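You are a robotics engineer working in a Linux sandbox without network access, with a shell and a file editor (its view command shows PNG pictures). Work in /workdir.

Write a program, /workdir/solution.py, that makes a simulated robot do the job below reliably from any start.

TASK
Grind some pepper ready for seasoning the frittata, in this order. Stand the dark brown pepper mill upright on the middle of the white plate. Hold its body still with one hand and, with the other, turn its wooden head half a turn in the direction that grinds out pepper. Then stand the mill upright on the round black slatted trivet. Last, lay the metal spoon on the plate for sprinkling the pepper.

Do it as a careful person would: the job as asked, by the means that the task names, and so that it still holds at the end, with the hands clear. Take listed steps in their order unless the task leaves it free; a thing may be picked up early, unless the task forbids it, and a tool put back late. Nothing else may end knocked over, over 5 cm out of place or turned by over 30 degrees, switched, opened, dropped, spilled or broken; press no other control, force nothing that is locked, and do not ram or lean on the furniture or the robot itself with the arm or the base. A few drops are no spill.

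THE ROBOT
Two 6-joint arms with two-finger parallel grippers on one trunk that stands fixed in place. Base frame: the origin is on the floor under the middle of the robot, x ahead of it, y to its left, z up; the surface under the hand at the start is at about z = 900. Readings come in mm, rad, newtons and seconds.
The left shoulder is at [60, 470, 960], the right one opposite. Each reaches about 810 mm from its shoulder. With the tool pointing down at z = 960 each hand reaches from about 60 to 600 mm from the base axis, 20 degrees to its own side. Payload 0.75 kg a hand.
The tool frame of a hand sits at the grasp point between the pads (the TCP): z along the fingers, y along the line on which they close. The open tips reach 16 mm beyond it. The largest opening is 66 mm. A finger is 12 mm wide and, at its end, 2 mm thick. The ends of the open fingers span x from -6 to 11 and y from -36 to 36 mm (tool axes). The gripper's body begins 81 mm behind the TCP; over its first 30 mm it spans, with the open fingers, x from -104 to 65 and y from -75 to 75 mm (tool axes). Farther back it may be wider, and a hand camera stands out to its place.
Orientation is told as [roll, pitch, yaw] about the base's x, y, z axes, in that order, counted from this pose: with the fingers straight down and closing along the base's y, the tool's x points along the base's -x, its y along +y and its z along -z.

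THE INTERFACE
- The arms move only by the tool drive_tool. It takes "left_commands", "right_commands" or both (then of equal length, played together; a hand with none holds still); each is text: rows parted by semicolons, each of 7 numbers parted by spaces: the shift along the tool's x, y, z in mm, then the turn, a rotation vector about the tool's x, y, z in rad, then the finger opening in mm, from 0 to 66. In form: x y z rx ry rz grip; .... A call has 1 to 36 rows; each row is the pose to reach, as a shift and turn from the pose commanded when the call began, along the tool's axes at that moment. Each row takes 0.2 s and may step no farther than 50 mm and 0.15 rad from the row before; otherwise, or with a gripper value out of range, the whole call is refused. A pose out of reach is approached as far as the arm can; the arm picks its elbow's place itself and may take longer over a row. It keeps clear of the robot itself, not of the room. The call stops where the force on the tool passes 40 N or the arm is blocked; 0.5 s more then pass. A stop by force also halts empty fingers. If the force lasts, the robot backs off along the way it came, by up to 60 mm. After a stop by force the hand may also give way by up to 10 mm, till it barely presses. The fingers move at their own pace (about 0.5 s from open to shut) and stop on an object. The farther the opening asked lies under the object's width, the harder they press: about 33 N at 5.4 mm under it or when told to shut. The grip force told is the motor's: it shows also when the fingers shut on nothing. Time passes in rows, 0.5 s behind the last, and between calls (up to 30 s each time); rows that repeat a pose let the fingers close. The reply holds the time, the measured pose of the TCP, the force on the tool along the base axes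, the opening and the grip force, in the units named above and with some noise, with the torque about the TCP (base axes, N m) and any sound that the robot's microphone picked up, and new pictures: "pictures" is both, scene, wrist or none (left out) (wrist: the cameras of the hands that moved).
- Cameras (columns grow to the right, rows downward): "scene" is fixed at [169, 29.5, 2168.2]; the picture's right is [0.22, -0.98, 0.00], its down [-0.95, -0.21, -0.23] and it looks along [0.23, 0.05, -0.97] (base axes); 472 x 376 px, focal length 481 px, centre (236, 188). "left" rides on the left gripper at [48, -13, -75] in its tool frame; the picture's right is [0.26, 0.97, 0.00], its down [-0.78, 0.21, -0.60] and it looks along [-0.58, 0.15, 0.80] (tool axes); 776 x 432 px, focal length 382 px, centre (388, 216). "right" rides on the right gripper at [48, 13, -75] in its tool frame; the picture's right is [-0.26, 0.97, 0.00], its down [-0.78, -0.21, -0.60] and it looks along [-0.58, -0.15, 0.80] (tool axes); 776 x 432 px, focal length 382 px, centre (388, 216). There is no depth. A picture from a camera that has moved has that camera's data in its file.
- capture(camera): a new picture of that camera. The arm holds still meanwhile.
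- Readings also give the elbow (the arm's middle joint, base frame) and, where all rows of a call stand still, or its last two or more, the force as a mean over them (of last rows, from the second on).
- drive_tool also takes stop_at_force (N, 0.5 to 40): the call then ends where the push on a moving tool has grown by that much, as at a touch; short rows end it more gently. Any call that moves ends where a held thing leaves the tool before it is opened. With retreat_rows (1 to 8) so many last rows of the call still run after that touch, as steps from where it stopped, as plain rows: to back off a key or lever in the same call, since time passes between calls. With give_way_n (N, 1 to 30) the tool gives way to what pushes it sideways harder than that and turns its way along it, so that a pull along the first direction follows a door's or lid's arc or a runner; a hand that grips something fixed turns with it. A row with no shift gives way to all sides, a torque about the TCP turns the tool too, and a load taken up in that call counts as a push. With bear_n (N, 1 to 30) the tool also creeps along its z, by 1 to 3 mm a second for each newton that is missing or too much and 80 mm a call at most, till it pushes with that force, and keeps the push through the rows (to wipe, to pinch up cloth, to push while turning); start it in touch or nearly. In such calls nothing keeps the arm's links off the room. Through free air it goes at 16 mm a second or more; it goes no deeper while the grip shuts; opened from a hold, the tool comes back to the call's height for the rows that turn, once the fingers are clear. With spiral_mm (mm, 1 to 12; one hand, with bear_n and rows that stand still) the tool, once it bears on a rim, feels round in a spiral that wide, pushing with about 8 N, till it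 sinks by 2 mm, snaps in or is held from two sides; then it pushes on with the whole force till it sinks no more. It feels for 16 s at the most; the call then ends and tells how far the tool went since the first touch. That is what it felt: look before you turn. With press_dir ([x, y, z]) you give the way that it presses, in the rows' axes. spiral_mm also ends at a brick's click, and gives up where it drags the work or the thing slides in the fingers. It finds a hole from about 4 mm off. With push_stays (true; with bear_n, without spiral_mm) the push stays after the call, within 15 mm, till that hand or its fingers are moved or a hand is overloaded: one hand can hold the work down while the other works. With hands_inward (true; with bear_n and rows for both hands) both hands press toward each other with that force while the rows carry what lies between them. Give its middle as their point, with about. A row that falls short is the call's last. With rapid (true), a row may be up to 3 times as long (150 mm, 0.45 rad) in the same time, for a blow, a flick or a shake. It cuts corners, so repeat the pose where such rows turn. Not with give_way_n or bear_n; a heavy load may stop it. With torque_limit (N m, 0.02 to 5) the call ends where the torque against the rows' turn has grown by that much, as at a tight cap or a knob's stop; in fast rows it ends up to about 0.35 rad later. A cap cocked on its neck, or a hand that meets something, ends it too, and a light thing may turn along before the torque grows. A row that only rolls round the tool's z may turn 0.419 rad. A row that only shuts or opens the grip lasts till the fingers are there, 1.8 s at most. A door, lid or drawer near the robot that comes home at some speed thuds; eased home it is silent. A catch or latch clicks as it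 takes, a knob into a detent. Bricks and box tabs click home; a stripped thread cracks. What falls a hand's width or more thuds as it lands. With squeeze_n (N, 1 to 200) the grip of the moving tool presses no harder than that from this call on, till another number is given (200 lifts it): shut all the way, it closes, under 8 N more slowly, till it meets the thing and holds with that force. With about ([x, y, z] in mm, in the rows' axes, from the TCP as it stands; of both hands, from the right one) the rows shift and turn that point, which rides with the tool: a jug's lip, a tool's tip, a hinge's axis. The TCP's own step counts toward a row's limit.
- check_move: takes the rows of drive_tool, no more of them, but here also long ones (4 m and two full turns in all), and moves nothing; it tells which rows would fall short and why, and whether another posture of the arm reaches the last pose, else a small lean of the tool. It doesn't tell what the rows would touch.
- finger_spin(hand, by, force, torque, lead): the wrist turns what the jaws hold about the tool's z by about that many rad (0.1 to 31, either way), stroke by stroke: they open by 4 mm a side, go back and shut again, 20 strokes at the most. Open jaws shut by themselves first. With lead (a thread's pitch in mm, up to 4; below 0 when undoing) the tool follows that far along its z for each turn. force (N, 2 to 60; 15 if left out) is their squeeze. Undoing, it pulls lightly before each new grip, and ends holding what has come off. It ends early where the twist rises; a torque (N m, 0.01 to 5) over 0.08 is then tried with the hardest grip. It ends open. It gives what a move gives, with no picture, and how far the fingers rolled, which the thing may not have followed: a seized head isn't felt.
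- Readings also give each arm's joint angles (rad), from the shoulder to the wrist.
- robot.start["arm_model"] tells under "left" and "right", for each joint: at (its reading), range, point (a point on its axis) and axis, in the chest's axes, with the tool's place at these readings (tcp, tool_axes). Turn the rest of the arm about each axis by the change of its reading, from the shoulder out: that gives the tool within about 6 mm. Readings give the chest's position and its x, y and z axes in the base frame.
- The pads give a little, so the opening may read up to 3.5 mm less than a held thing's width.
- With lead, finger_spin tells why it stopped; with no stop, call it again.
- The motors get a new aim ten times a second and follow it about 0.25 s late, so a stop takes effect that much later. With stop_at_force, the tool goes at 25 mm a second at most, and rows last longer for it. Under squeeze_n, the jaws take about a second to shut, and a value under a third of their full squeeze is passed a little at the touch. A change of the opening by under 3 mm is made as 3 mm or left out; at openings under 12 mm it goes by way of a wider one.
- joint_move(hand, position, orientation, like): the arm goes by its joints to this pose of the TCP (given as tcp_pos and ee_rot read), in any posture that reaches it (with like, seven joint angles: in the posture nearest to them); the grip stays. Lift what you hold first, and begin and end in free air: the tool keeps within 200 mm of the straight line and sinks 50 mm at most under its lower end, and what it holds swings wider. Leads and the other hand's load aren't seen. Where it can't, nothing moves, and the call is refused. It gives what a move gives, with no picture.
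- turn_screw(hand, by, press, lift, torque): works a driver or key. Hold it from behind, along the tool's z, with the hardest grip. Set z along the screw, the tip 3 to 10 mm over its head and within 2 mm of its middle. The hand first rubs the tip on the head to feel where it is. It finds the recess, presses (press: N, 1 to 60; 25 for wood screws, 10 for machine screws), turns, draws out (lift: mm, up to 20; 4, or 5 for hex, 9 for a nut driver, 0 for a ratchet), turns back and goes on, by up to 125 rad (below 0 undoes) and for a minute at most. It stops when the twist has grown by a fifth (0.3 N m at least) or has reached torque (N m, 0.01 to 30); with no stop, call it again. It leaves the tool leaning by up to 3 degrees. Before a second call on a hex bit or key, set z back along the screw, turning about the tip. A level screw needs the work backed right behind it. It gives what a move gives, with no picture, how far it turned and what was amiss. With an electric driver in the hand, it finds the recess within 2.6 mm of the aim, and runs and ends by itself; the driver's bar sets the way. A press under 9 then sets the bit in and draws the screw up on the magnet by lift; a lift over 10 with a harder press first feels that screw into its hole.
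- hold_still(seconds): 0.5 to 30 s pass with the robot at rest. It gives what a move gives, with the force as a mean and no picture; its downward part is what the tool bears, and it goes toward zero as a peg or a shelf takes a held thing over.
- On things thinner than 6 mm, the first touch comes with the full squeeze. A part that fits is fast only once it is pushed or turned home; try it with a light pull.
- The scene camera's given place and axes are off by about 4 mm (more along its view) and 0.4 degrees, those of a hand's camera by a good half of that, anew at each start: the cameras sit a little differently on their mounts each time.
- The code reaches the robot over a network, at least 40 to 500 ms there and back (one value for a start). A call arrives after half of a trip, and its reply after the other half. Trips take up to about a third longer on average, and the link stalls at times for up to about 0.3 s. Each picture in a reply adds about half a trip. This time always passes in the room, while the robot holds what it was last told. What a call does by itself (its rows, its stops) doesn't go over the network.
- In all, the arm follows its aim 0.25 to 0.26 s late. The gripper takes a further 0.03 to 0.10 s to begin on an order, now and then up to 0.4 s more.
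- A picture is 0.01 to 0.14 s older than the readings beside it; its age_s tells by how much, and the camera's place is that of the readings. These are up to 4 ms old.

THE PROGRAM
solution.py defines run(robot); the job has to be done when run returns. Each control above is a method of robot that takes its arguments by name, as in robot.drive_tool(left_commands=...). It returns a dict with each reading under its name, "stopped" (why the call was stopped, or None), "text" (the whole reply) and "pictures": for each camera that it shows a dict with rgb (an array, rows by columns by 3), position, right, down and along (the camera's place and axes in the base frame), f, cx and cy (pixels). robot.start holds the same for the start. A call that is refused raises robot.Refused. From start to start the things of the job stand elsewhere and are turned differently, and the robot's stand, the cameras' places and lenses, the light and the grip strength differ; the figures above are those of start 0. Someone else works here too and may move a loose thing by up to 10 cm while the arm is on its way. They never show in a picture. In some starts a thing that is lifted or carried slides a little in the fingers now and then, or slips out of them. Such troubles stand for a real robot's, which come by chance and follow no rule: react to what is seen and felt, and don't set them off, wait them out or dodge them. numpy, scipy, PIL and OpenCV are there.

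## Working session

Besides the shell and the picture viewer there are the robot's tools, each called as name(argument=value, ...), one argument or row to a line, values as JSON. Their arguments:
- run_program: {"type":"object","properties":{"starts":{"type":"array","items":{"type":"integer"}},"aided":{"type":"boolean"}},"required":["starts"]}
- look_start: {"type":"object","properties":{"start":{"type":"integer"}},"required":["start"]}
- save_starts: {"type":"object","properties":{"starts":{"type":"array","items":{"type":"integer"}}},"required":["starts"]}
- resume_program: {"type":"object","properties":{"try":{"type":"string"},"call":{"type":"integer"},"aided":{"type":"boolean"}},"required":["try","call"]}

Start 0 reads:
clock: 0.0
left_tcp_pos: [300.5, 469.5, 1158.1]
left_ee_rot: [0.0, 0.007, 0.0]
left_wrist_force: [-0.4, -1.0, -0.8]
left_ft_torque: [0.04, -0.02, -0.01]
left_gripper_width: 65.9
left_gripper_force: 0.1
left_joint angles: [0.002, -0.335, 0.0, 1.583, 0.0, 1.901, 0.002]
left_elbow: [18.0, 470.0, 1263.0]
right_tcp_pos: [300.4, -470.1, 1158.0]
right_ee_rot: [-0.002, 0.007, -0.003]
right_wrist_force: [0.2, 1.1, 0.3]
right_ft_torque: [0.0, -0.03, -0.01]
right_gripper_width: 65.9
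right_gripper_force: 0.1
right_joint angles: [0.0, -0.335, 0.0, 1.585, -0.002, 1.901, 0.003]
right_elbow: [17.1, -470.0, 1262.9]
chest position: [0.0, 0.0, 960.1]
chest axes: [[1.0, 0.0, 0.0], [0.0, 1.0, 0.0], [0.0, 0.0, 1.0]]
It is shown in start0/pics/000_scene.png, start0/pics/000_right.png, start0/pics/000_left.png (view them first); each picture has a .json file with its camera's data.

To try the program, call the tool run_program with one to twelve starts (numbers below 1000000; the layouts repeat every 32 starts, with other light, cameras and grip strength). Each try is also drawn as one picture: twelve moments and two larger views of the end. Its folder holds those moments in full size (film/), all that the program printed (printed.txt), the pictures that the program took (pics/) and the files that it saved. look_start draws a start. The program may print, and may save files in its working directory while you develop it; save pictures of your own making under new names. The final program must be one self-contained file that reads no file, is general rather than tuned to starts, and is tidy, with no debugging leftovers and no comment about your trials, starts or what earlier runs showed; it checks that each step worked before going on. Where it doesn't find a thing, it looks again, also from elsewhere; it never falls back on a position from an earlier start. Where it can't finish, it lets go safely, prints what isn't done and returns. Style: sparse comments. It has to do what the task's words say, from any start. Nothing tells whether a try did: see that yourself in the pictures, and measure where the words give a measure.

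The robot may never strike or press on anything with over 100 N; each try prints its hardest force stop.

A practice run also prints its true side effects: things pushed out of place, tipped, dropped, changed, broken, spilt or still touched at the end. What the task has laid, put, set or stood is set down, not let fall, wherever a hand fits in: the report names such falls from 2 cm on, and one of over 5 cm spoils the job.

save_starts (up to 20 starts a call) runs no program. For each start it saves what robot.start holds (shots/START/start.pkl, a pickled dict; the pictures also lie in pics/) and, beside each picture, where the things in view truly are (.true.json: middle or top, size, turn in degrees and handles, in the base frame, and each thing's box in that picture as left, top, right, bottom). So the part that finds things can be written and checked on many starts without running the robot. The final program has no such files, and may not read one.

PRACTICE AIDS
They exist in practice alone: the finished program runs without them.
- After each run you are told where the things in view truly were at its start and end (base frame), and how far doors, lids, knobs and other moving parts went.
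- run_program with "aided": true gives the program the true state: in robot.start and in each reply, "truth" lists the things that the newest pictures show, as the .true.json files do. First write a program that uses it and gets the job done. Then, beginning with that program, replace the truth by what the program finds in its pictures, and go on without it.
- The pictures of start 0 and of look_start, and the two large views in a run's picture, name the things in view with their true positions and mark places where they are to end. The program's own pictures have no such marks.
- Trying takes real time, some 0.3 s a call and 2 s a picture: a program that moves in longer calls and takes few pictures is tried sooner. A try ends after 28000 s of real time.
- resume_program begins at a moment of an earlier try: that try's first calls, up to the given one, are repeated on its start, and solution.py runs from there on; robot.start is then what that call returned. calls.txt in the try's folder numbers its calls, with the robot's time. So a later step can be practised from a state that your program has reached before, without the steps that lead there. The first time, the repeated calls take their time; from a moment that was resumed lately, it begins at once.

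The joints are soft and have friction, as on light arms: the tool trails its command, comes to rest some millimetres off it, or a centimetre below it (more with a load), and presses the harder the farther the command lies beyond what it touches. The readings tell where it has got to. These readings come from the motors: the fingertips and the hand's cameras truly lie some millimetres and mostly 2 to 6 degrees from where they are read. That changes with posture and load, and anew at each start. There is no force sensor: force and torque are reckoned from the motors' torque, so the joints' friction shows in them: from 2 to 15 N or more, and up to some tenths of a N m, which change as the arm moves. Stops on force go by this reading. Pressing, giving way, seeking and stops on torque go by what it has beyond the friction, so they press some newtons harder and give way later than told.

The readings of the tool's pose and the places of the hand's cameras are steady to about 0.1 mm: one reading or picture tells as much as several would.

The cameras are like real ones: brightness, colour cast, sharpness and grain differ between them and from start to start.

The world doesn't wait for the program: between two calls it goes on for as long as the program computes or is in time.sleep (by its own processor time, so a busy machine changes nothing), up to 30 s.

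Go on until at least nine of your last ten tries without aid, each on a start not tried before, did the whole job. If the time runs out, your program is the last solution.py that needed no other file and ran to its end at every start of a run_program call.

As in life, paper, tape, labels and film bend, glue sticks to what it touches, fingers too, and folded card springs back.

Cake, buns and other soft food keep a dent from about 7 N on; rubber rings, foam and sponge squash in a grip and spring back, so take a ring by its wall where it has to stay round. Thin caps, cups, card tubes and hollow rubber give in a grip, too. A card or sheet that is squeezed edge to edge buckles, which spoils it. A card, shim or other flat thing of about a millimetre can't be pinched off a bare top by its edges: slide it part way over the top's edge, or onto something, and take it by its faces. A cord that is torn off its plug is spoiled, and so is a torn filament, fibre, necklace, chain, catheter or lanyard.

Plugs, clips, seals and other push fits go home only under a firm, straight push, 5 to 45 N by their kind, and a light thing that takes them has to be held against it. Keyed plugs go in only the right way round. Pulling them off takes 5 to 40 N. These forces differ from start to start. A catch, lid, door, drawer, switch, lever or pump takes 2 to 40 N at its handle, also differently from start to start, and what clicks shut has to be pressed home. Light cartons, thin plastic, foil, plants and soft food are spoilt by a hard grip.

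```bash
cd /workdir; ls -laR . | head -50; cat start0/pics/*.json; nproc; free -g; python3 -c "import numpy, scipy, cv2, PIL; print(numpy.__version__, scipy.__version__, cv2.__version__, PIL.__version__)"; python3 --version; pip list 2>/dev/null
```

```text
.:
total 16
drwxr-xr-x  4 agent agent 4096 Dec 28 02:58 .
drwxr-xr-x 22 root  root  4096 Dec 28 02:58 ..
drwxr-xr-x  2 agent agent 4096 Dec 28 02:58 pics
drwxr-xr-x  3 agent agent 4096 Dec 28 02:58 start0

./pics:
total 8
drwxr-xr-x 2 agent agent 4096 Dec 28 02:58 .
drwxr-xr-x 4 agent agent 4096 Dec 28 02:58 ..

./start0:
total 12
drwxr-xr-x 3 agent agent 4096 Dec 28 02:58 .
drwxr-xr-x 4 agent agent 4096 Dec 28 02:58 ..
drwxr-xr-x 2 agent agent 4096 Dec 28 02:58 pics

./start0/pics:
total 1232
drwxr-xr-x 2 agent agent   4096 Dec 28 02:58 .
drwxr-xr-x 3 agent agent   4096 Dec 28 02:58 ..
-rw-r--r-- 1 agent agent    196 Jan  1  1970 000_left.json
-rw-r--r-- 1 agent agent 409668 Jan  1  1970 000_left.png
-rw-r--r-- 1 agent agent    199 Jan  1  1970 000_right.json
-rw-r--r-- 1 agent agent 500232 Jan  1  1970 000_right.png
-rw-r--r-- 1 agent agent    195 Jan  1  1970 000_scene.json
-rw-r--r-- 1 agent agent 321790 Jan  1  1970 000_scene.png
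{"position": [254.3, 457.5, 1233.8], "right": [-0.2581, 0.9661, 0.0015], "down": [0.7793, 0.2073, 0.5913], "along": [0.5709, 0.1538, -0.8064], "f": 382.5, "cx": 388.0, "cy": 216.0, "age_s": 0.042}{"position": [253.6, -457.5, 1233.3], "right": [0.2576, 0.9662, -0.0029], "down": [0.7797, -0.2061, 0.5913], "along": [0.5707, -0.1547, -0.8064], "f": 382.5, "cx": 388.0, "cy": 216.0, "age_s": 0.041}{"position": [169.0, 29.5, 2168.2], "right": [0.2197, -0.9756, 0.0], "down": [-0.9484, -0.2136, -0.2343], "along": [0.2286, 0.0515, -0.9722], "f": 481.4, "cx": 236.0, "cy": 188.0, "age_s": 0.091}2
               total        used        free      shared  buff/cache   available
Mem:               3           0           3           0           0           3
Swap:              0           0           0
2.3.5 1.16.1 4.12.0 12.3.0
Python 3.13.15
```

View /workdir/start0/pics/000_scene.png

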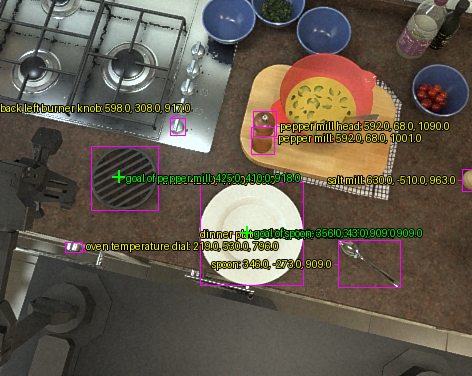

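View /workdir/start0/pics/000_left.png

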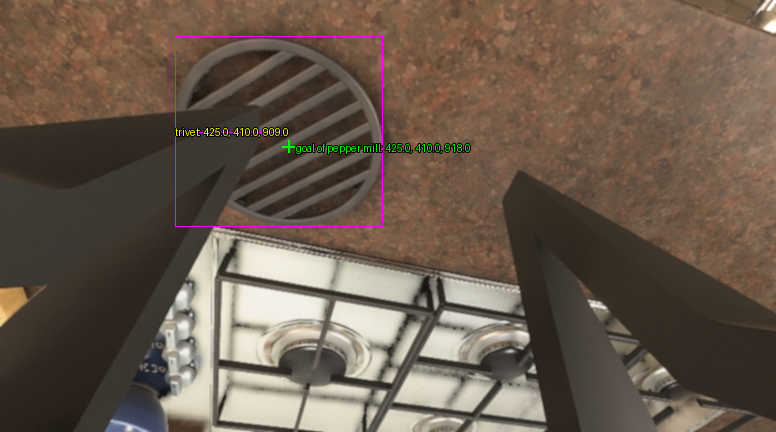

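View /workdir/start0/pics/000_right.png

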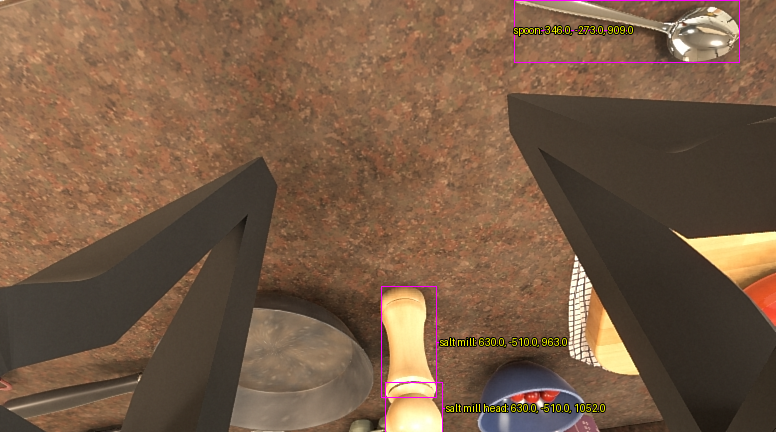

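save_starts(
  starts=[0,1,2,3,4,5,6,7,8,9,10,11,12,13,14,15,16,17,18,19],
)

```text
shots/0: start.pkl, pics/000_scene.true.json, pics/000_right.true.json, pics/000_left.true.json
shots/1: start.pkl, pics/000_scene.true.json, pics/000_right.true.json, pics/000_left.true.json
shots/2: start.pkl, pics/000_scene.true.json, pics/000_right.true.json, pics/000_left.true.json
shots/3: start.pkl, pics/000_scene.true.json, pics/000_right.true.json, pics/000_left.true.json
shots/4: start.pkl, pics/000_scene.true.json, pics/000_right.true.json, pics/000_left.true.json
shots/5: start.pkl, pics/000_scene.true.json, pics/000_right.true.json, pics/000_left.true.json
shots/6: start.pkl, pics/000_scene.true.json, pics/000_right.true.json, pics/000_left.true.json
shots/7: start.pkl, pics/000_scene.true.json, pics/000_right.true.json, pics/000_left.true.json
shots/8: start.pkl, pics/000_scene.true.json, pics/000_right.true.json, pics/000_left.true.json
shots/9: start.pkl, pics/000_scene.true.json, pics/000_right.true.json, pics/000_left.true.json
shots/10: start.pkl, pics/000_scene.true.json, pics/000_right.true.json, pics/000_left.true.json
shots/11: start.pkl, pics/000_scene.true.json, pics/000_right.true.json, pics/000_left.true.json
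shots/12: start.pkl, pics/000_scene.true.json, pics/000_right.true.json, pics/000_left.true.json
shots/13: start.pkl, pics/000_scene.true.json, pics/000_right.true.json, pics/000_left.true.json
shots/14: start.pkl, pics/000_scene.true.json, pics/000_right.true.json, pics/000_left.true.json
shots/15: start.pkl, pics/000_scene.true.json, pics/000_right.true.json, pics/000_left.true.json
shots/16: start.pkl, pics/000_scene.true.json, pics/000_right.true.json, pics/000_left.true.json
shots/17: start.pkl, pics/000_scene.true.json, pics/000_right.true.json, pics/000_left.true.json
shots/18: start.pkl, pics/000_scene.true.json, pics/000_right.true.json, pics/000_left.true.json
shots/19: start.pkl, pics/000_scene.true.json, pics/000_right.true.json, pics/000_left.true.json
```

```bash
cd /workdir; ls -la shots/0 shots/0/pics; for f in shots/0/pics/*.true.json; do echo $f; cat $f; echo; done; python3 -c "
import pickle
s=pickle.load(open('shots/0/start.pkl','rb'))
for k,v in s.items():
    if k=='pictures':
        for c,p in v.items(): print(c,{a:(b if a!='rgb' else b.shape) for a,b in p.items()})
    else: print(k,repr(v))
"
```

```text
shots/0:
total 2504
drwxr-xr-x  3 agent agent    4096 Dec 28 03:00 .
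drwxr-xr-x 22 agent agent    4096 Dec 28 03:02 ..
drwxr-xr-x  2 agent agent    4096 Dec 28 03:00 pics
-rw-r--r--  1 agent agent 2548469 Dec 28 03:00 start.pkl

shots/0/pics:
total 1264
drwxr-xr-x 2 agent agent   4096 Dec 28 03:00 .
drwxr-xr-x 3 agent agent   4096 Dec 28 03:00 ..
-rw-r--r-- 1 agent agent    196 Jan  1  1970 000_left.json
-rw-r--r-- 1 agent agent 421184 Jan  1  1970 000_left.png
-rw-r--r-- 1 agent agent   1749 Jan  1  1970 000_left.true.json
-rw-r--r-- 1 agent agent    199 Jan  1  1970 000_right.json
-rw-r--r-- 1 agent agent 515287 Jan  1  1970 000_right.png
-rw-r--r-- 1 agent agent   1805 Jan  1  1970 000_right.true.json
-rw-r--r-- 1 agent agent    195 Jan  1  1970 000_scene.json
-rw-r--r-- 1 agent agent 320053 Jan  1  1970 000_scene.png
-rw-r--r-- 1 agent agent   1950 Jan  1  1970 000_scene.true.json
shots/0/pics/000_left.true.json
{"time_s": 0.0, "things": [{"name": "pepper mill", "centre": [592.0, 68.0, 1001.0], "size": [57.0, 57.0, 126.0], "yaw": -90.0, "tilt": 0, "foot_top_z": [938.0, 1064.0]}, {"name": "dinner plate", "centre": [356.0, 43.0, 912.0], "size": [270.0, 266.0, 25.0], "yaw": 77.0, "tilt": 0, "foot_top_z": [900.0, 925.0]}, {"name": "pepper mill head", "centre": [592.0, 68.0, 1090.0], "handles": [[592.0, 68.0, 1094.0]], "moves": "turns", "axis": [0.0, 0.0, -1.0], "pivot": [592.0, 68.0, 1093.0], "now": 0.0, "shut_open": [0.0, 360.0]}, {"name": "trivet", "top": [425.0, 410.0, 918.0], "size": [122.0, 122.0], "yaw": 134.0}, {"name": "spoon", "centre": [346.0, -273.0, 909.0], "size": [189.0, 39.0, 18.0], "yaw": 67.0, "tilt": 0, "foot_top_z": [900.0, 918.0], "handles": [[336.0, -297.0, 908.0]]}, {"name": "trivet", "centre": [425.0, 410.0, 909.0], "size": [180.0, 180.0, 18.0], "yaw": 134.0, "tilt": 0, "foot_top_z": [900.0, 918.0], "box": [175, 36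, 382, 226]}, {"name": "salt mill head", "centre": [630.0, -510.0, 1052.0], "handles": [[630.0, -510.0, 1056.0]], "moves": "turns", "axis": [0.0, 0.0, -1.0], "pivot": [630.0, -510.0, 1055.0], "now": 0.0, "shut_open": [0.0, 360.0]}, {"name": "oven temperature dial", "centre": [219.0, 530.0, 796.0], "handles": [[216.0, 530.0, 796.0]], "moves": "turns", "axis": [1.0, 0.0, 0.0], "pivot": [230.0, 530.0, 796.0], "now": 0.0, "shut_open": [0.0, 260.0]}, {"name": "salt mill", "centre": [630.0, -510.0, 963.0], "size": [57.0, 57.0, 126.0], "yaw": -90.0, "tilt": 0, "foot_top_z": [900.0, 1026.0]}, {"name": "back left burner knob", "centre": [598.0, 308.0, 917.0], "handles": [[598.0, 308.0, 927.0]], "moves": "turns", "axis": [0.0, 0.0, 1.0], "pivot": [598.0, 308.0, 907.0], "now": 0.0, "shut_open": [0.0, 180.0]}]}
shots/0/pics/000_right.true.json
{"time_s": 0.0, "things": [{"name": "pepper mill", "centre": [592.0, 68.0, 1001.0], "size": [57.0, 57.0, 126.0], "yaw": -90.0, "tilt": 0, "foot_top_z": [938.0, 1064.0]}, {"name": "dinner plate", "centre": [356.0, 43.0, 912.0], "size": [270.0, 266.0, 25.0], "yaw": 77.0, "tilt": 0, "foot_top_z": [900.0, 925.0]}, {"name": "pepper mill head", "centre": [592.0, 68.0, 1090.0], "handles": [[592.0, 68.0, 1094.0]], "moves": "turns", "axis": [0.0, 0.0, -1.0], "pivot": [592.0, 68.0, 1093.0], "now": 0.0, "shut_open": [0.0, 360.0]}, {"name": "trivet", "top": [425.0, 410.0, 918.0], "size": [122.0, 122.0], "yaw": 134.0}, {"name": "spoon", "centre": [346.0, -273.0, 909.0], "size": [189.0, 39.0, 18.0], "yaw": 67.0, "tilt": 0, "foot_top_z": [900.0, 918.0], "handles": [[336.0, -297.0, 908.0]], "box": [514, 0, 739, 62]}, {"name": "trivet", "centre": [425.0, 410.0, 909.0], "size": [180.0, 180.0, 18.0], "yaw": 134.0, "tilt": 0, "foot_top_z": [900.0, 918.0]}, {"name":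 "salt mill head", "centre": [630.0, -510.0, 1052.0], "handles": [[630.0, -510.0, 1056.0]], "moves": "turns", "axis": [0.0, 0.0, -1.0], "pivot": [630.0, -510.0, 1055.0], "now": 0.0, "shut_open": [0.0, 360.0], "box": [385, 382, 442, 432]}, {"name": "oven temperature dial", "centre": [219.0, 530.0, 796.0], "handles": [[216.0, 530.0, 796.0]], "moves": "turns", "axis": [1.0, 0.0, 0.0], "pivot": [230.0, 530.0, 796.0], "now": 0.0, "shut_open": [0.0, 260.0]}, {"name": "salt mill", "centre": [630.0, -510.0, 963.0], "size": [57.0, 57.0, 126.0], "yaw": -90.0, "tilt": 0, "foot_top_z": [900.0, 1026.0], "box": [381, 286, 436, 397]}, {"name": "back left burner knob", "centre": [598.0, 308.0, 917.0], "handles": [[598.0, 308.0, 927.0]], "moves": "turns", "axis": [0.0, 0.0, 1.0], "pivot": [598.0, 308.0, 907.0], "now": 0.0, "shut_open": [0.0, 180.0]}]}
shots/0/pics/000_scene.true.json
{"time_s": 0.0, "things": [{"name": "pepper mill", "centre": [592.0, 68.0, 1001.0], "size": [57.0, 57.0, 126.0], "yaw": -90.0, "tilt": 0, "foot_top_z": [938.0, 1064.0], "box": [251, 127, 274, 154]}, {"name": "dinner plate", "centre": [356.0, 43.0, 912.0], "size": [270.0, 266.0, 25.0], "yaw": 77.0, "tilt": 0, "foot_top_z": [900.0, 925.0], "box": [200, 182, 303, 285]}, {"name": "pepper mill head", "centre": [592.0, 68.0, 1090.0], "handles": [[592.0, 68.0, 1094.0]], "moves": "turns", "axis": [0.0, 0.0, -1.0], "pivot": [592.0, 68.0, 1093.0], "now": 0.0, "shut_open": [0.0, 360.0], "box": [253, 111, 276, 136]}, {"name": "trivet", "top": [425.0, 410.0, 918.0], "size": [122.0, 122.0], "yaw": 134.0}, {"name": "spoon", "centre": [346.0, -273.0, 909.0], "size": [189.0, 39.0, 18.0], "yaw": 67.0, "tilt": 0, "foot_top_z": [900.0, 918.0], "handles": [[336.0, -297.0, 908.0]], "box": [338, 240, 400, 287]}, {"name": "trivet",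 "centre": [425.0, 410.0, 909.0], "size": [180.0, 180.0, 18.0], "yaw": 134.0, "tilt": 0, "foot_top_z": [900.0, 918.0], "box": [91, 146, 158, 210]}, {"name": "salt mill head", "centre": [630.0, -510.0, 1052.0], "handles": [[630.0, -510.0, 1056.0]], "moves": "turns", "axis": [0.0, 0.0, -1.0], "pivot": [630.0, -510.0, 1055.0], "now": 0.0, "shut_open": [0.0, 360.0]}, {"name": "oven temperature dial", "centre": [219.0, 530.0, 796.0], "handles": [[216.0, 530.0, 796.0]], "moves": "turns", "axis": [1.0, 0.0, 0.0], "pivot": [230.0, 530.0, 796.0], "now": 0.0, "shut_open": [0.0, 260.0], "box": [65, 242, 82, 252]}, {"name": "salt mill", "centre": [630.0, -510.0, 963.0], "size": [57.0, 57.0, 126.0], "yaw": -90.0, "tilt": 0, "foot_top_z": [900.0, 1026.0], "box": [462, 169, 472, 191]}, {"name": "back left burner knob", "centre": [598.0, 308.0, 917.0], "handles": [[598.0, 308.0, 927.0]], "moves": "turns", "axis": [0.0, 0.0, 1.0], "pivot": [598.0, 308.0, 907.0], "now": 0.0, "shut_open": [0.0, 180.0], "box": [170, 118, 185, 135]}]}
stopped None
text 'clock: 0.0\nleft_tcp_pos: [300.5, 469.5, 1158.1]\nleft_ee_rot: [0.0, 0.007, 0.0]\nleft_wrist_force: [-0.4, -1.0, -0.8]\nleft_ft_torque: [0.04, -0.02, -0.01]\nleft_gripper_width: 65.9\nleft_gripper_force: 0.1\nleft_joint angles: [0.002, -0.335, 0.0, 1.583, 0.0, 1.901, 0.002]\nleft_elbow: [18.0, 470.0, 1263.0]\nright_tcp_pos: [300.4, -470.1, 1158.0]\nright_ee_rot: [-0.002, 0.007, -0.003]\nright_wrist_force: [0.2, 1.1, 0.3]\nright_ft_torque: [0.0, -0.03, -0.01]\nright_gripper_width: 65.9\nright_gripper_force: 0.1\nright_joint angles: [0.0, -0.335, 0.0, 1.585, -0.002, 1.901, 0.003]\nright_elbow: [17.1, -470.0, 1262.9]\nchest position: [0.0, 0.0, 960.1]\nchest axes: [[1.0, 0.0, 0.0], [0.0, 1.0, 0.0], [0.0, 0.0, 1.0]]'
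clock 0.0
left_tcp_pos [300.5, 469.5, 1158.1]
left_ee_rot [0.0, 0.007, 0.0]
left_wrist_force [-0.4, -1.0, -0.8]
left_ft_torque [0.04, -0.02, -0.01]
left_gripper_width 65.9
left_gripper_force 0.1
left_joint angles [0.002, -0.335, 0.0, 1.583, 0.0, 1.901, 0.002]
left_elbow [18.0, 470.0, 1263.0]
right_tcp_pos [300.4, -470.1, 1158.0]
right_ee_rot [-0.002, 0.007, -0.003]
right_wrist_force [0.2, 1.1, 0.3]
right_ft_torque [0.0, -0.03, -0.01]
right_gripper_width 65.9
right_gripper_force 0.1
right_joint angles [0.0, -0.335, 0.0, 1.585, -0.002, 1.901, 0.003]
right_elbow [17.1, -470.0, 1262.9]
chest position [0.0, 0.0, 960.1]
chest axes [[1.0, 0.0, 0.0], [0.0, 1.0, 0.0], [0.0, 0.0, 1.0]]
scene {'position': array([ 169. ,   29.5, 2168.2]), 'right': array([ 0.2197, -0.9756,  0.    ]), 'down': array([-0.9484, -0.2136, -0.2343]), 'along': array([ 0.2286,  0.0515, -0.9722]), 'f': 481.4, 'cx': 236.0, 'cy': 188.0, 'age_s': 0.091, 'rgb': (376, 472, 3)}
right {'position': array([ 253.6, -457.5, 1233.3]), 'right': array([ 0.2576,  0.9662, -0.0029]), 'down': array([ 0.7797, -0.2061,  0.5913]), 'along': array([ 0.5707, -0.1547, -0.8064]), 'f': 382.5, 'cx': 388.0, 'cy': 216.0, 'age_s': 0.041, 'rgb': (432, 776, 3)}
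left {'position': array([ 254.3,  457.5, 1233.8]), 'right': array([-0.2581,  0.9661,  0.0015]), 'down': array([0.7793, 0.2073, 0.5913]), 'along': array([ 0.5709,  0.1538, -0.8064]), 'f': 382.5, 'cx': 388.0, 'cy': 216.0, 'age_s': 0.042, 'rgb': (432, 776, 3)}
arm_model {'left': {'at': [0.00122, -0.3351, 0.0, 1.58371, 0.00052, 1.90101, 0.00105], 'range': [[-3.05433, 3.05433], [-1.81514, 1.22173], [0.0, 0.0], [0.03491, 3.10669], [-3.05433, 3.05433], [-1.8326, 2.19911], [-3.05433, 3.05433]], 'point': [[60.0, 470.0, -48.1], [60.0, 470.0, 0.0], [60.0, 470.0, 0.0], [17.6, 470.0, 302.9], [207.3, 469.8, 366.2], [302.1, 469.7, 397.9], [301.3, 469.7, 293.2]], 'axis': [[0.0, 0.0, -1.0], [0.0012, 1.0, 0.0], [0.0, 0.0, 0.0], [0.0012, 1.0, 0.0], [-0.9485, 0.0011, -0.3167], [0.0013, 1.0, -0.0004], [0.0079, 0.0004, 1.0]], 'slides': [False, False, False, False, False, False, False], 'tcp': [300.6, 469.6, 198.2], 'tool_axes': [[-1.0, -0.0006, 0.0071], [-0.0006, 1.0, -0.0004], [-0.0071, -0.0004, -1.0]]}, 'right': {'at': [0.00017, -0.33563, 0.0, 1.58458, -0.0014, 1.90084, 0.00262], 'range': [[-3.05433, 3.05433], [-1.81514, 1.22173], [0.0, 0.0], [0.03491, 3.10669], [-3.05433, 3.05433], [-1.8326, 2.19911], [-3.05433, 3.05433]], 'point': [[60.0, -470.0, -48.0], [60.0, -470.0, 0.0], [60.0, -470.0, 0.0], [17.4, -470.0, 302.9], [207.1, -470.0, 366.1], [302.0, -470.0, 397.8], [301.1, -470.1, 293.0]], 'axis': [[0.0, 0.0, 1.0], [-0.0001, 1.0, 0.0], [0.0, 0.0, 0.0], [-0.0001, 1.0, 0.0], [0.9487, 0.0001, 0.3163], [0.0003, 1.0, -0.0013], [-0.0083, -0.0013, -1.0]], 'slides': [False, False, False, False, False, False, False], 'tcp': [300.4, -470.2, 198.0], 'tool_axes': [[-1.0, 0.0038, 0.0075], [0.0037, 1.0, -0.0013], [-0.0075, -0.0013, -1.0]]}}
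```

save_starts(
  starts=[20,21,22,23,24,25,26,27,28,29,30,31],
)

```text
shots/20: start.pkl, pics/000_scene.true.json, pics/000_right.true.json, pics/000_left.true.json
shots/21: start.pkl, pics/000_scene.true.json, pics/000_right.true.json, pics/000_left.true.json
shots/22: start.pkl, pics/000_scene.true.json, pics/000_right.true.json, pics/000_left.true.json
shots/23: start.pkl, pics/000_scene.true.json, pics/000_right.true.json, pics/000_left.true.json
shots/24: start.pkl, pics/000_scene.true.json, pics/000_right.true.json, pics/000_left.true.json
shots/25: start.pkl, pics/000_scene.true.json, pics/000_right.true.json, pics/000_left.true.json
shots/26: start.pkl, pics/000_scene.true.json, pics/000_right.true.json, pics/000_left.true.json
shots/27: start.pkl, pics/000_scene.true.json, pics/000_right.true.json, pics/000_left.true.json
shots/28: start.pkl, pics/000_scene.true.json, pics/000_right.true.json, pics/000_left.true.json
shots/29: start.pkl, pics/000_scene.true.json, pics/000_right.true.json, pics/000_left.true.json
shots/30: start.pkl, pics/000_scene.true.json, pics/000_right.true.json, pics/000_left.true.json
shots/31: start.pkl, pics/000_scene.true.json, pics/000_right.true.json, pics/000_left.true.json
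```

```bash
cd /workdir; mkdir -p dev view; cat > dev/table.py <<'E'
import json,glob,pickle,os,sys
for s in sorted(int(x) for x in os.listdir('shots')):
    t=json.load(open(f'shots/{s}/pics/000_scene.true.json'))['things']
    st=pickle.load(open(f'shots/{s}/start.pkl','rb'))
    d={}
    for x in t:
        if 'centre' in x: d[x['name']]=x
    def f(n):
        if n not in d: return n+' none'
        x=d[n]; return f"{n[:6]} {[int(v) for v in x['centre']]} {[int(v) for v in x['size']]} y{int(x['yaw'])}"
    print(s,f('pepper mill'),f('dinner plate'),f('trivet'),f('spoon'),f('salt mill'), st['chest position'], [round(v) for v in st['pictures']['scene']['position']])
E
python3 dev/table.py
```

```text
0 pepper [592, 68, 1001] [57, 57, 126] y-90 dinner [356, 43, 912] [270, 266, 25] y77 trivet [425, 410, 909] [180, 180, 18] y134 spoon [346, -273, 909] [189, 39, 18] y67 salt m [630, -510, 963] [57, 57, 126] y-90 [0.0, 0.0, 960.1] [169, 30, 2168]
1 pepper [592, 68, 1001] [57, 57, 126] y-90 dinner [357, 102, 912] [270, 266, 25] y2 trivet [365, 407, 909] [180, 180, 18] y40 spoon [418, -222, 909] [189, 39, 18] y-92 salt m [630, -510, 963] [57, 57, 126] y-90 [-0.1, -0.0, 960.0] [80, 116, 2147]
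2 pepper [592, 118, 1001] [57, 57, 126] y-90 dinner [340, 167, 912] [270, 266, 25] y86 trivet [422, 450, 909] [180, 180, 18] y-87 spoon [305, -208, 909] [189, 39, 18] y-126 salt m [630, -460, 963] [57, 57, 126] y-90 [0.0, 0.0, 960.1] [257, -5, 2190]
3 pepper [592, -132, 1001] [57, 57, 126] y-90 dinner [358, -212, 912] [270, 266, 25] y90 trivet none spoon [362, -430, 909] [189, 39, 18] y-19 salt mill none [-0.2, 0.0, 960.0] [322, 118, 2178]
4 pepper [592, 168, 1001] [57, 57, 126] y-90 dinner [385, 150, 912] [270, 266, 25] y-90 trivet [423, 491, 909] [180, 180, 18] y17 spoon [326, -164, 909] [189, 39, 18] y-150 salt m [630, -410, 963] [57, 57, 126] y-90 [0.2, 0.1, 959.9] [56, -177, 2139]
5 pepper [592, 68, 1001] [57, 57, 126] y-90 dinner [371, 34, 912] [270, 266, 25] y-8 trivet [380, 341, 909] [180, 180, 18] y-129 spoon [399, -264, 909] [189, 39, 18] y130 salt m [630, -510, 963] [57, 57, 126] y-90 [0.3, -0.0, 959.9] [125, -138, 2103]
6 pepper [592, 118, 1001] [57, 57, 126] y-90 dinner [379, 140, 912] [270, 266, 25] y93 trivet [446, 451, 909] [180, 180, 18] y11 spoon [367, -144, 909] [189, 39, 18] y-135 salt m [630, -460, 963] [57, 57, 126] y-90 [0.1, -0.1, 960.3] [-16, -41, 2117]
7 pepper [592, 118, 1001] [57, 57, 126] y-90 dinner [385, 100, 912] [270, 266, 25] y-90 trivet [352, 426, 909] [180, 180, 18] y-112 spoon [416, -216, 909] [189, 39, 18] y-36 salt m [630, -460, 963] [57, 57, 126] y-90 [0.1, -0.1, 960.0] [466, -288, 2148]
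8 pepper [592, -132, 1001] [57, 57, 126] y-90 dinner [385, -150, 912] [270, 266, 25] y-90 trivet [312, 154, 909] [180, 180, 18] y97 spoon [403, -425, 909] [189, 39, 18] y-10 salt mill none [0.0, -0.2, 960.0] [544, 348, 2110]
9 pepper [592, 168, 1001] [57, 57, 126] y-90 dinner [385, 150, 912] [270, 266, 25] y-90 trivet [303, 401, 909] [180, 180, 18] y5 spoon [417, -182, 909] [189, 39, 18] y149 salt m [630, -410, 963] [57, 57, 126] y-90 [-0.2, 0.2, 960.0] [473, -219, 2152]
10 pepper [592, 68, 1001] [57, 57, 126] y-90 dinner [385, 50, 912] [270, 266, 25] y-90 trivet [341, 319, 909] [180, 180, 18] y0 spoon [374, -217, 909] [189, 39, 18] y-136 salt m [630, -510, 963] [57, 57, 126] y-90 [0.1, -0.1, 960.0] [14, 153, 2029]
11 pepper [592, 68, 1001] [57, 57, 126] y-90 dinner [334, 48, 912] [270, 266, 25] y-4 trivet [447, 356, 909] [180, 180, 18] y160 spoon [317, -258, 909] [189, 39, 18] y20 salt m [630, -510, 963] [57, 57, 126] y-90 [-0.1, 0.3, 959.9] [291, -109, 2139]
12 pepper [592, 68, 1001] [57, 57, 126] y-90 dinner [385, 50, 912] [270, 266, 25] y-90 trivet [450, 316, 909] [180, 180, 18] y-7 spoon [414, -207, 909] [189, 39, 18] y-49 salt m [630, -510, 963] [57, 57, 126] y-90 [0.2, -0.1, 960.0] [554, -282, 2051]
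13 pepper [592, 68, 1001] [57, 57, 126] y-90 dinner [385, 50, 912] [270, 266, 25] y-90 trivet [390, 360, 909] [180, 180, 18] y158 spoon [424, -243, 909] [189, 39, 18] y-176 salt m [630, -510, 963] [57, 57, 126] y-90 [0.0, -0.1, 959.9] [277, -26, 2149]
14 pepper [592, -132, 1001] [57, 57, 126] y-90 dinner [385, -150, 912] [270, 266, 25] y-90 trivet [438, 176, 909] [180, 180, 18] y103 spoon [309, -380, 909] [189, 39, 18] y47 salt mill none [-0.1, -0.1, 959.9] [168, -32, 2146]
15 pepper [592, 68, 1001] [57, 57, 126] y-90 dinner [385, 50, 912] [270, 266, 25] y-90 trivet [347, 335, 909] [180, 180, 18] y161 spoon [364, -176, 909] [189, 39, 18] y20 salt m [630, -510, 963] [57, 57, 126] y-90 [0.0, -0.1, 960.0] [297, -349, 2068]
16 pepper [592, 168, 1001] [57, 57, 126] y-90 dinner [385, 150, 912] [270, 266, 25] y-90 trivet [384, 519, 909] [180, 180, 18] y-175 spoon [369, -114, 909] [189, 39, 18] y-174 salt m [630, -410, 963] [57, 57, 126] y-90 [0.0, 0.3, 960.0] [518, -239, 2179]
17 pepper [592, 168, 1001] [57, 57, 126] y-90 dinner [385, 150, 912] [270, 266, 25] y-90 trivet [447, 395, 909] [180, 180, 18] y-92 spoon [338, -160, 909] [189, 39, 18] y44 salt m [630, -410, 963] [57, 57, 126] y-90 [0.1, 0.0, 960.2] [347, 384, 2087]
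18 pepper [592, 168, 1001] [57, 57, 126] y-90 dinner [366, 132, 912] [270, 266, 25] y-94 trivet [319, 438, 909] [180, 180, 18] y-83 spoon [366, -132, 909] [189, 39, 18] y71 salt m [630, -410, 963] [57, 57, 126] y-90 [0.0, 0.0, 959.9] [385, -182, 2180]
19 pepper [592, -132, 1001] [57, 57, 126] y-90 dinner [385, -150, 912] [270, 266, 25] y-90 trivet [363, 224, 909] [180, 180, 18] y-174 spoon [386, -437, 909] [189, 39, 18] y46 salt mill none [-0.0, 0.1, 960.1] [187, 111, 2181]
20 pepper [592, 68, 1001] [57, 57, 126] y-90 dinner [385, 50, 912] [270, 266, 25] y-90 trivet [337, 365, 909] [180, 180, 18] y-144 spoon [328, -198, 909] [189, 39, 18] y13 salt m [630, -510, 963] [57, 57, 126] y-90 [0.1, 0.0, 959.9] [-1, 47, 2104]
21 pepper [592, 68, 1001] [57, 57, 126] y-90 dinner [385, 50, 912] [270, 266, 25] y-90 trivet [384, 380, 909] [180, 180, 18] y82 spoon [441, -247, 909] [189, 39, 18] y50 salt m [630, -510, 963] [57, 57, 126] y-90 [-0.0, 0.1, 960.0] [107, 59, 2121]
22 pepper [592, 68, 1001] [57, 57, 126] y-90 dinner [385, 50, 912] [270, 266, 25] y-90 trivet [315, 338, 909] [180, 180, 18] y101 spoon [411, -210, 909] [189, 39, 18] y-137 salt m [630, -510, 963] [57, 57, 126] y-90 [-0.1, 0.1, 959.9] [117, -2, 2108]
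23 pepper [592, 68, 1001] [57, 57, 126] y-90 dinner [385, 50, 912] [270, 266, 25] y-90 trivet [323, 330, 909] [180, 180, 18] y-2 spoon [451, -272, 909] [189, 39, 18] y-107 salt m [630, -510, 963] [57, 57, 126] y-90 [-0.0, 0.0, 959.9] [585, -268, 2048]
24 pepper [592, 68, 1001] [57, 57, 126] y-90 dinner [385, 50, 912] [270, 266, 25] y-90 trivet [417, 355, 909] [180, 180, 18] y-62 spoon [405, -295, 909] [189, 39, 18] y-103 salt m [630, -510, 963] [57, 57, 126] y-90 [-0.0, -0.1, 960.0] [306, -45, 2146]
25 pepper [592, 118, 1001] [57, 57, 126] y-90 dinner [370, 85, 912] [270, 266, 25] y94 trivet [424, 429, 909] [180, 180, 18] y-96 spoon [418, -220, 909] [189, 39, 18] y68 salt m [630, -460, 963] [57, 57, 126] y-90 [0.1, -0.0, 960.0] [437, -212, 2161]
26 pepper [592, 68, 1001] [57, 57, 126] y-90 dinner [385, 50, 912] [270, 266, 25] y-90 trivet [459, 362, 909] [180, 180, 18] y-87 spoon [371, -248, 909] [189, 39, 18] y-160 salt m [630, -510, 963] [57, 57, 126] y-90 [-0.1, -0.0, 960.1] [491, -299, 2085]
27 pepper [592, 68, 1001] [57, 57, 126] y-90 dinner [363, 39, 912] [270, 266, 25] y-5 trivet [348, 391, 909] [180, 180, 18] y51 spoon [388, -230, 909] [189, 39, 18] y-73 salt m [630, -510, 963] [57, 57, 126] y-90 [-0.1, 0.0, 959.9] [257, 48, 2181]
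28 pepper [592, 68, 1001] [57, 57, 126] y-90 dinner [385, 50, 912] [270, 266, 25] y-90 trivet [365, 342, 909] [180, 180, 18] y96 spoon [305, -239, 909] [189, 39, 18] y-145 salt m [630, -510, 963] [57, 57, 126] y-90 [0.1, -0.0, 960.0] [149, -171, 2087]
29 pepper [592, 68, 1001] [57, 57, 126] y-90 dinner [385, 50, 912] [270, 266, 25] y-90 trivet [333, 311, 909] [180, 180, 18] y5 spoon [361, -241, 909] [189, 39, 18] y-115 salt m [630, -510, 963] [57, 57, 126] y-90 [0.0, 0.1, 960.0] [207, 34, 2096]
30 pepper [592, 68, 1001] [57, 57, 126] y-90 dinner [356, 40, 912] [270, 266, 25] y-178 trivet [395, 358, 909] [180, 180, 18] y78 spoon [297, -220, 909] [189, 39, 18] y-145 salt m [630, -510, 963] [57, 57, 126] y-90 [-0.0, 0.1, 960.1] [222, 241, 2103]
31 pepper [592, 168, 1001] [57, 57, 126] y-90 dinner [385, 150, 912] [270, 266, 25] y-90 trivet [345, 413, 909] [180, 180, 18] y165 spoon [439, -106, 909] [189, 39, 18] y-80 salt m [630, -410, 963] [57, 57, 126] y-90 [-0.0, -0.0, 960.0] [608, -307, 2109]
```

```bash
cd /workdir; cat > dev/mont.py <<'E'
import pickle,cv2,numpy as np
for k in range(4):
    ims=[]
    for s in range(8*k,8*k+8):
        st=pickle.load(open(f'shots/{s}/start.pkl','rb'))
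        im=st['pictures']['scene']['rgb'][:,:,::-1].copy()
        cv2.putText(im,str(s),(5,20),0,0.7,(0,255,0),2)
        ims.append(im)
    cv2.imwrite(f'view/scenes{k}.png',np.vstack([np.hstack(ims[:4]),np.hstack(ims[4:])]))
st=pickle.load(open(f'shots/0/start.pkl','rb'))
cv2.imwrite('view/s0.png',cv2.resize(st['pictures']['scene']['rgb'][:,:,::-1],None,fx=3,fy=3,interpolation=cv2.INTER_CUBIC))
E
python3 dev/mont.py
```

```text
(no output)
```

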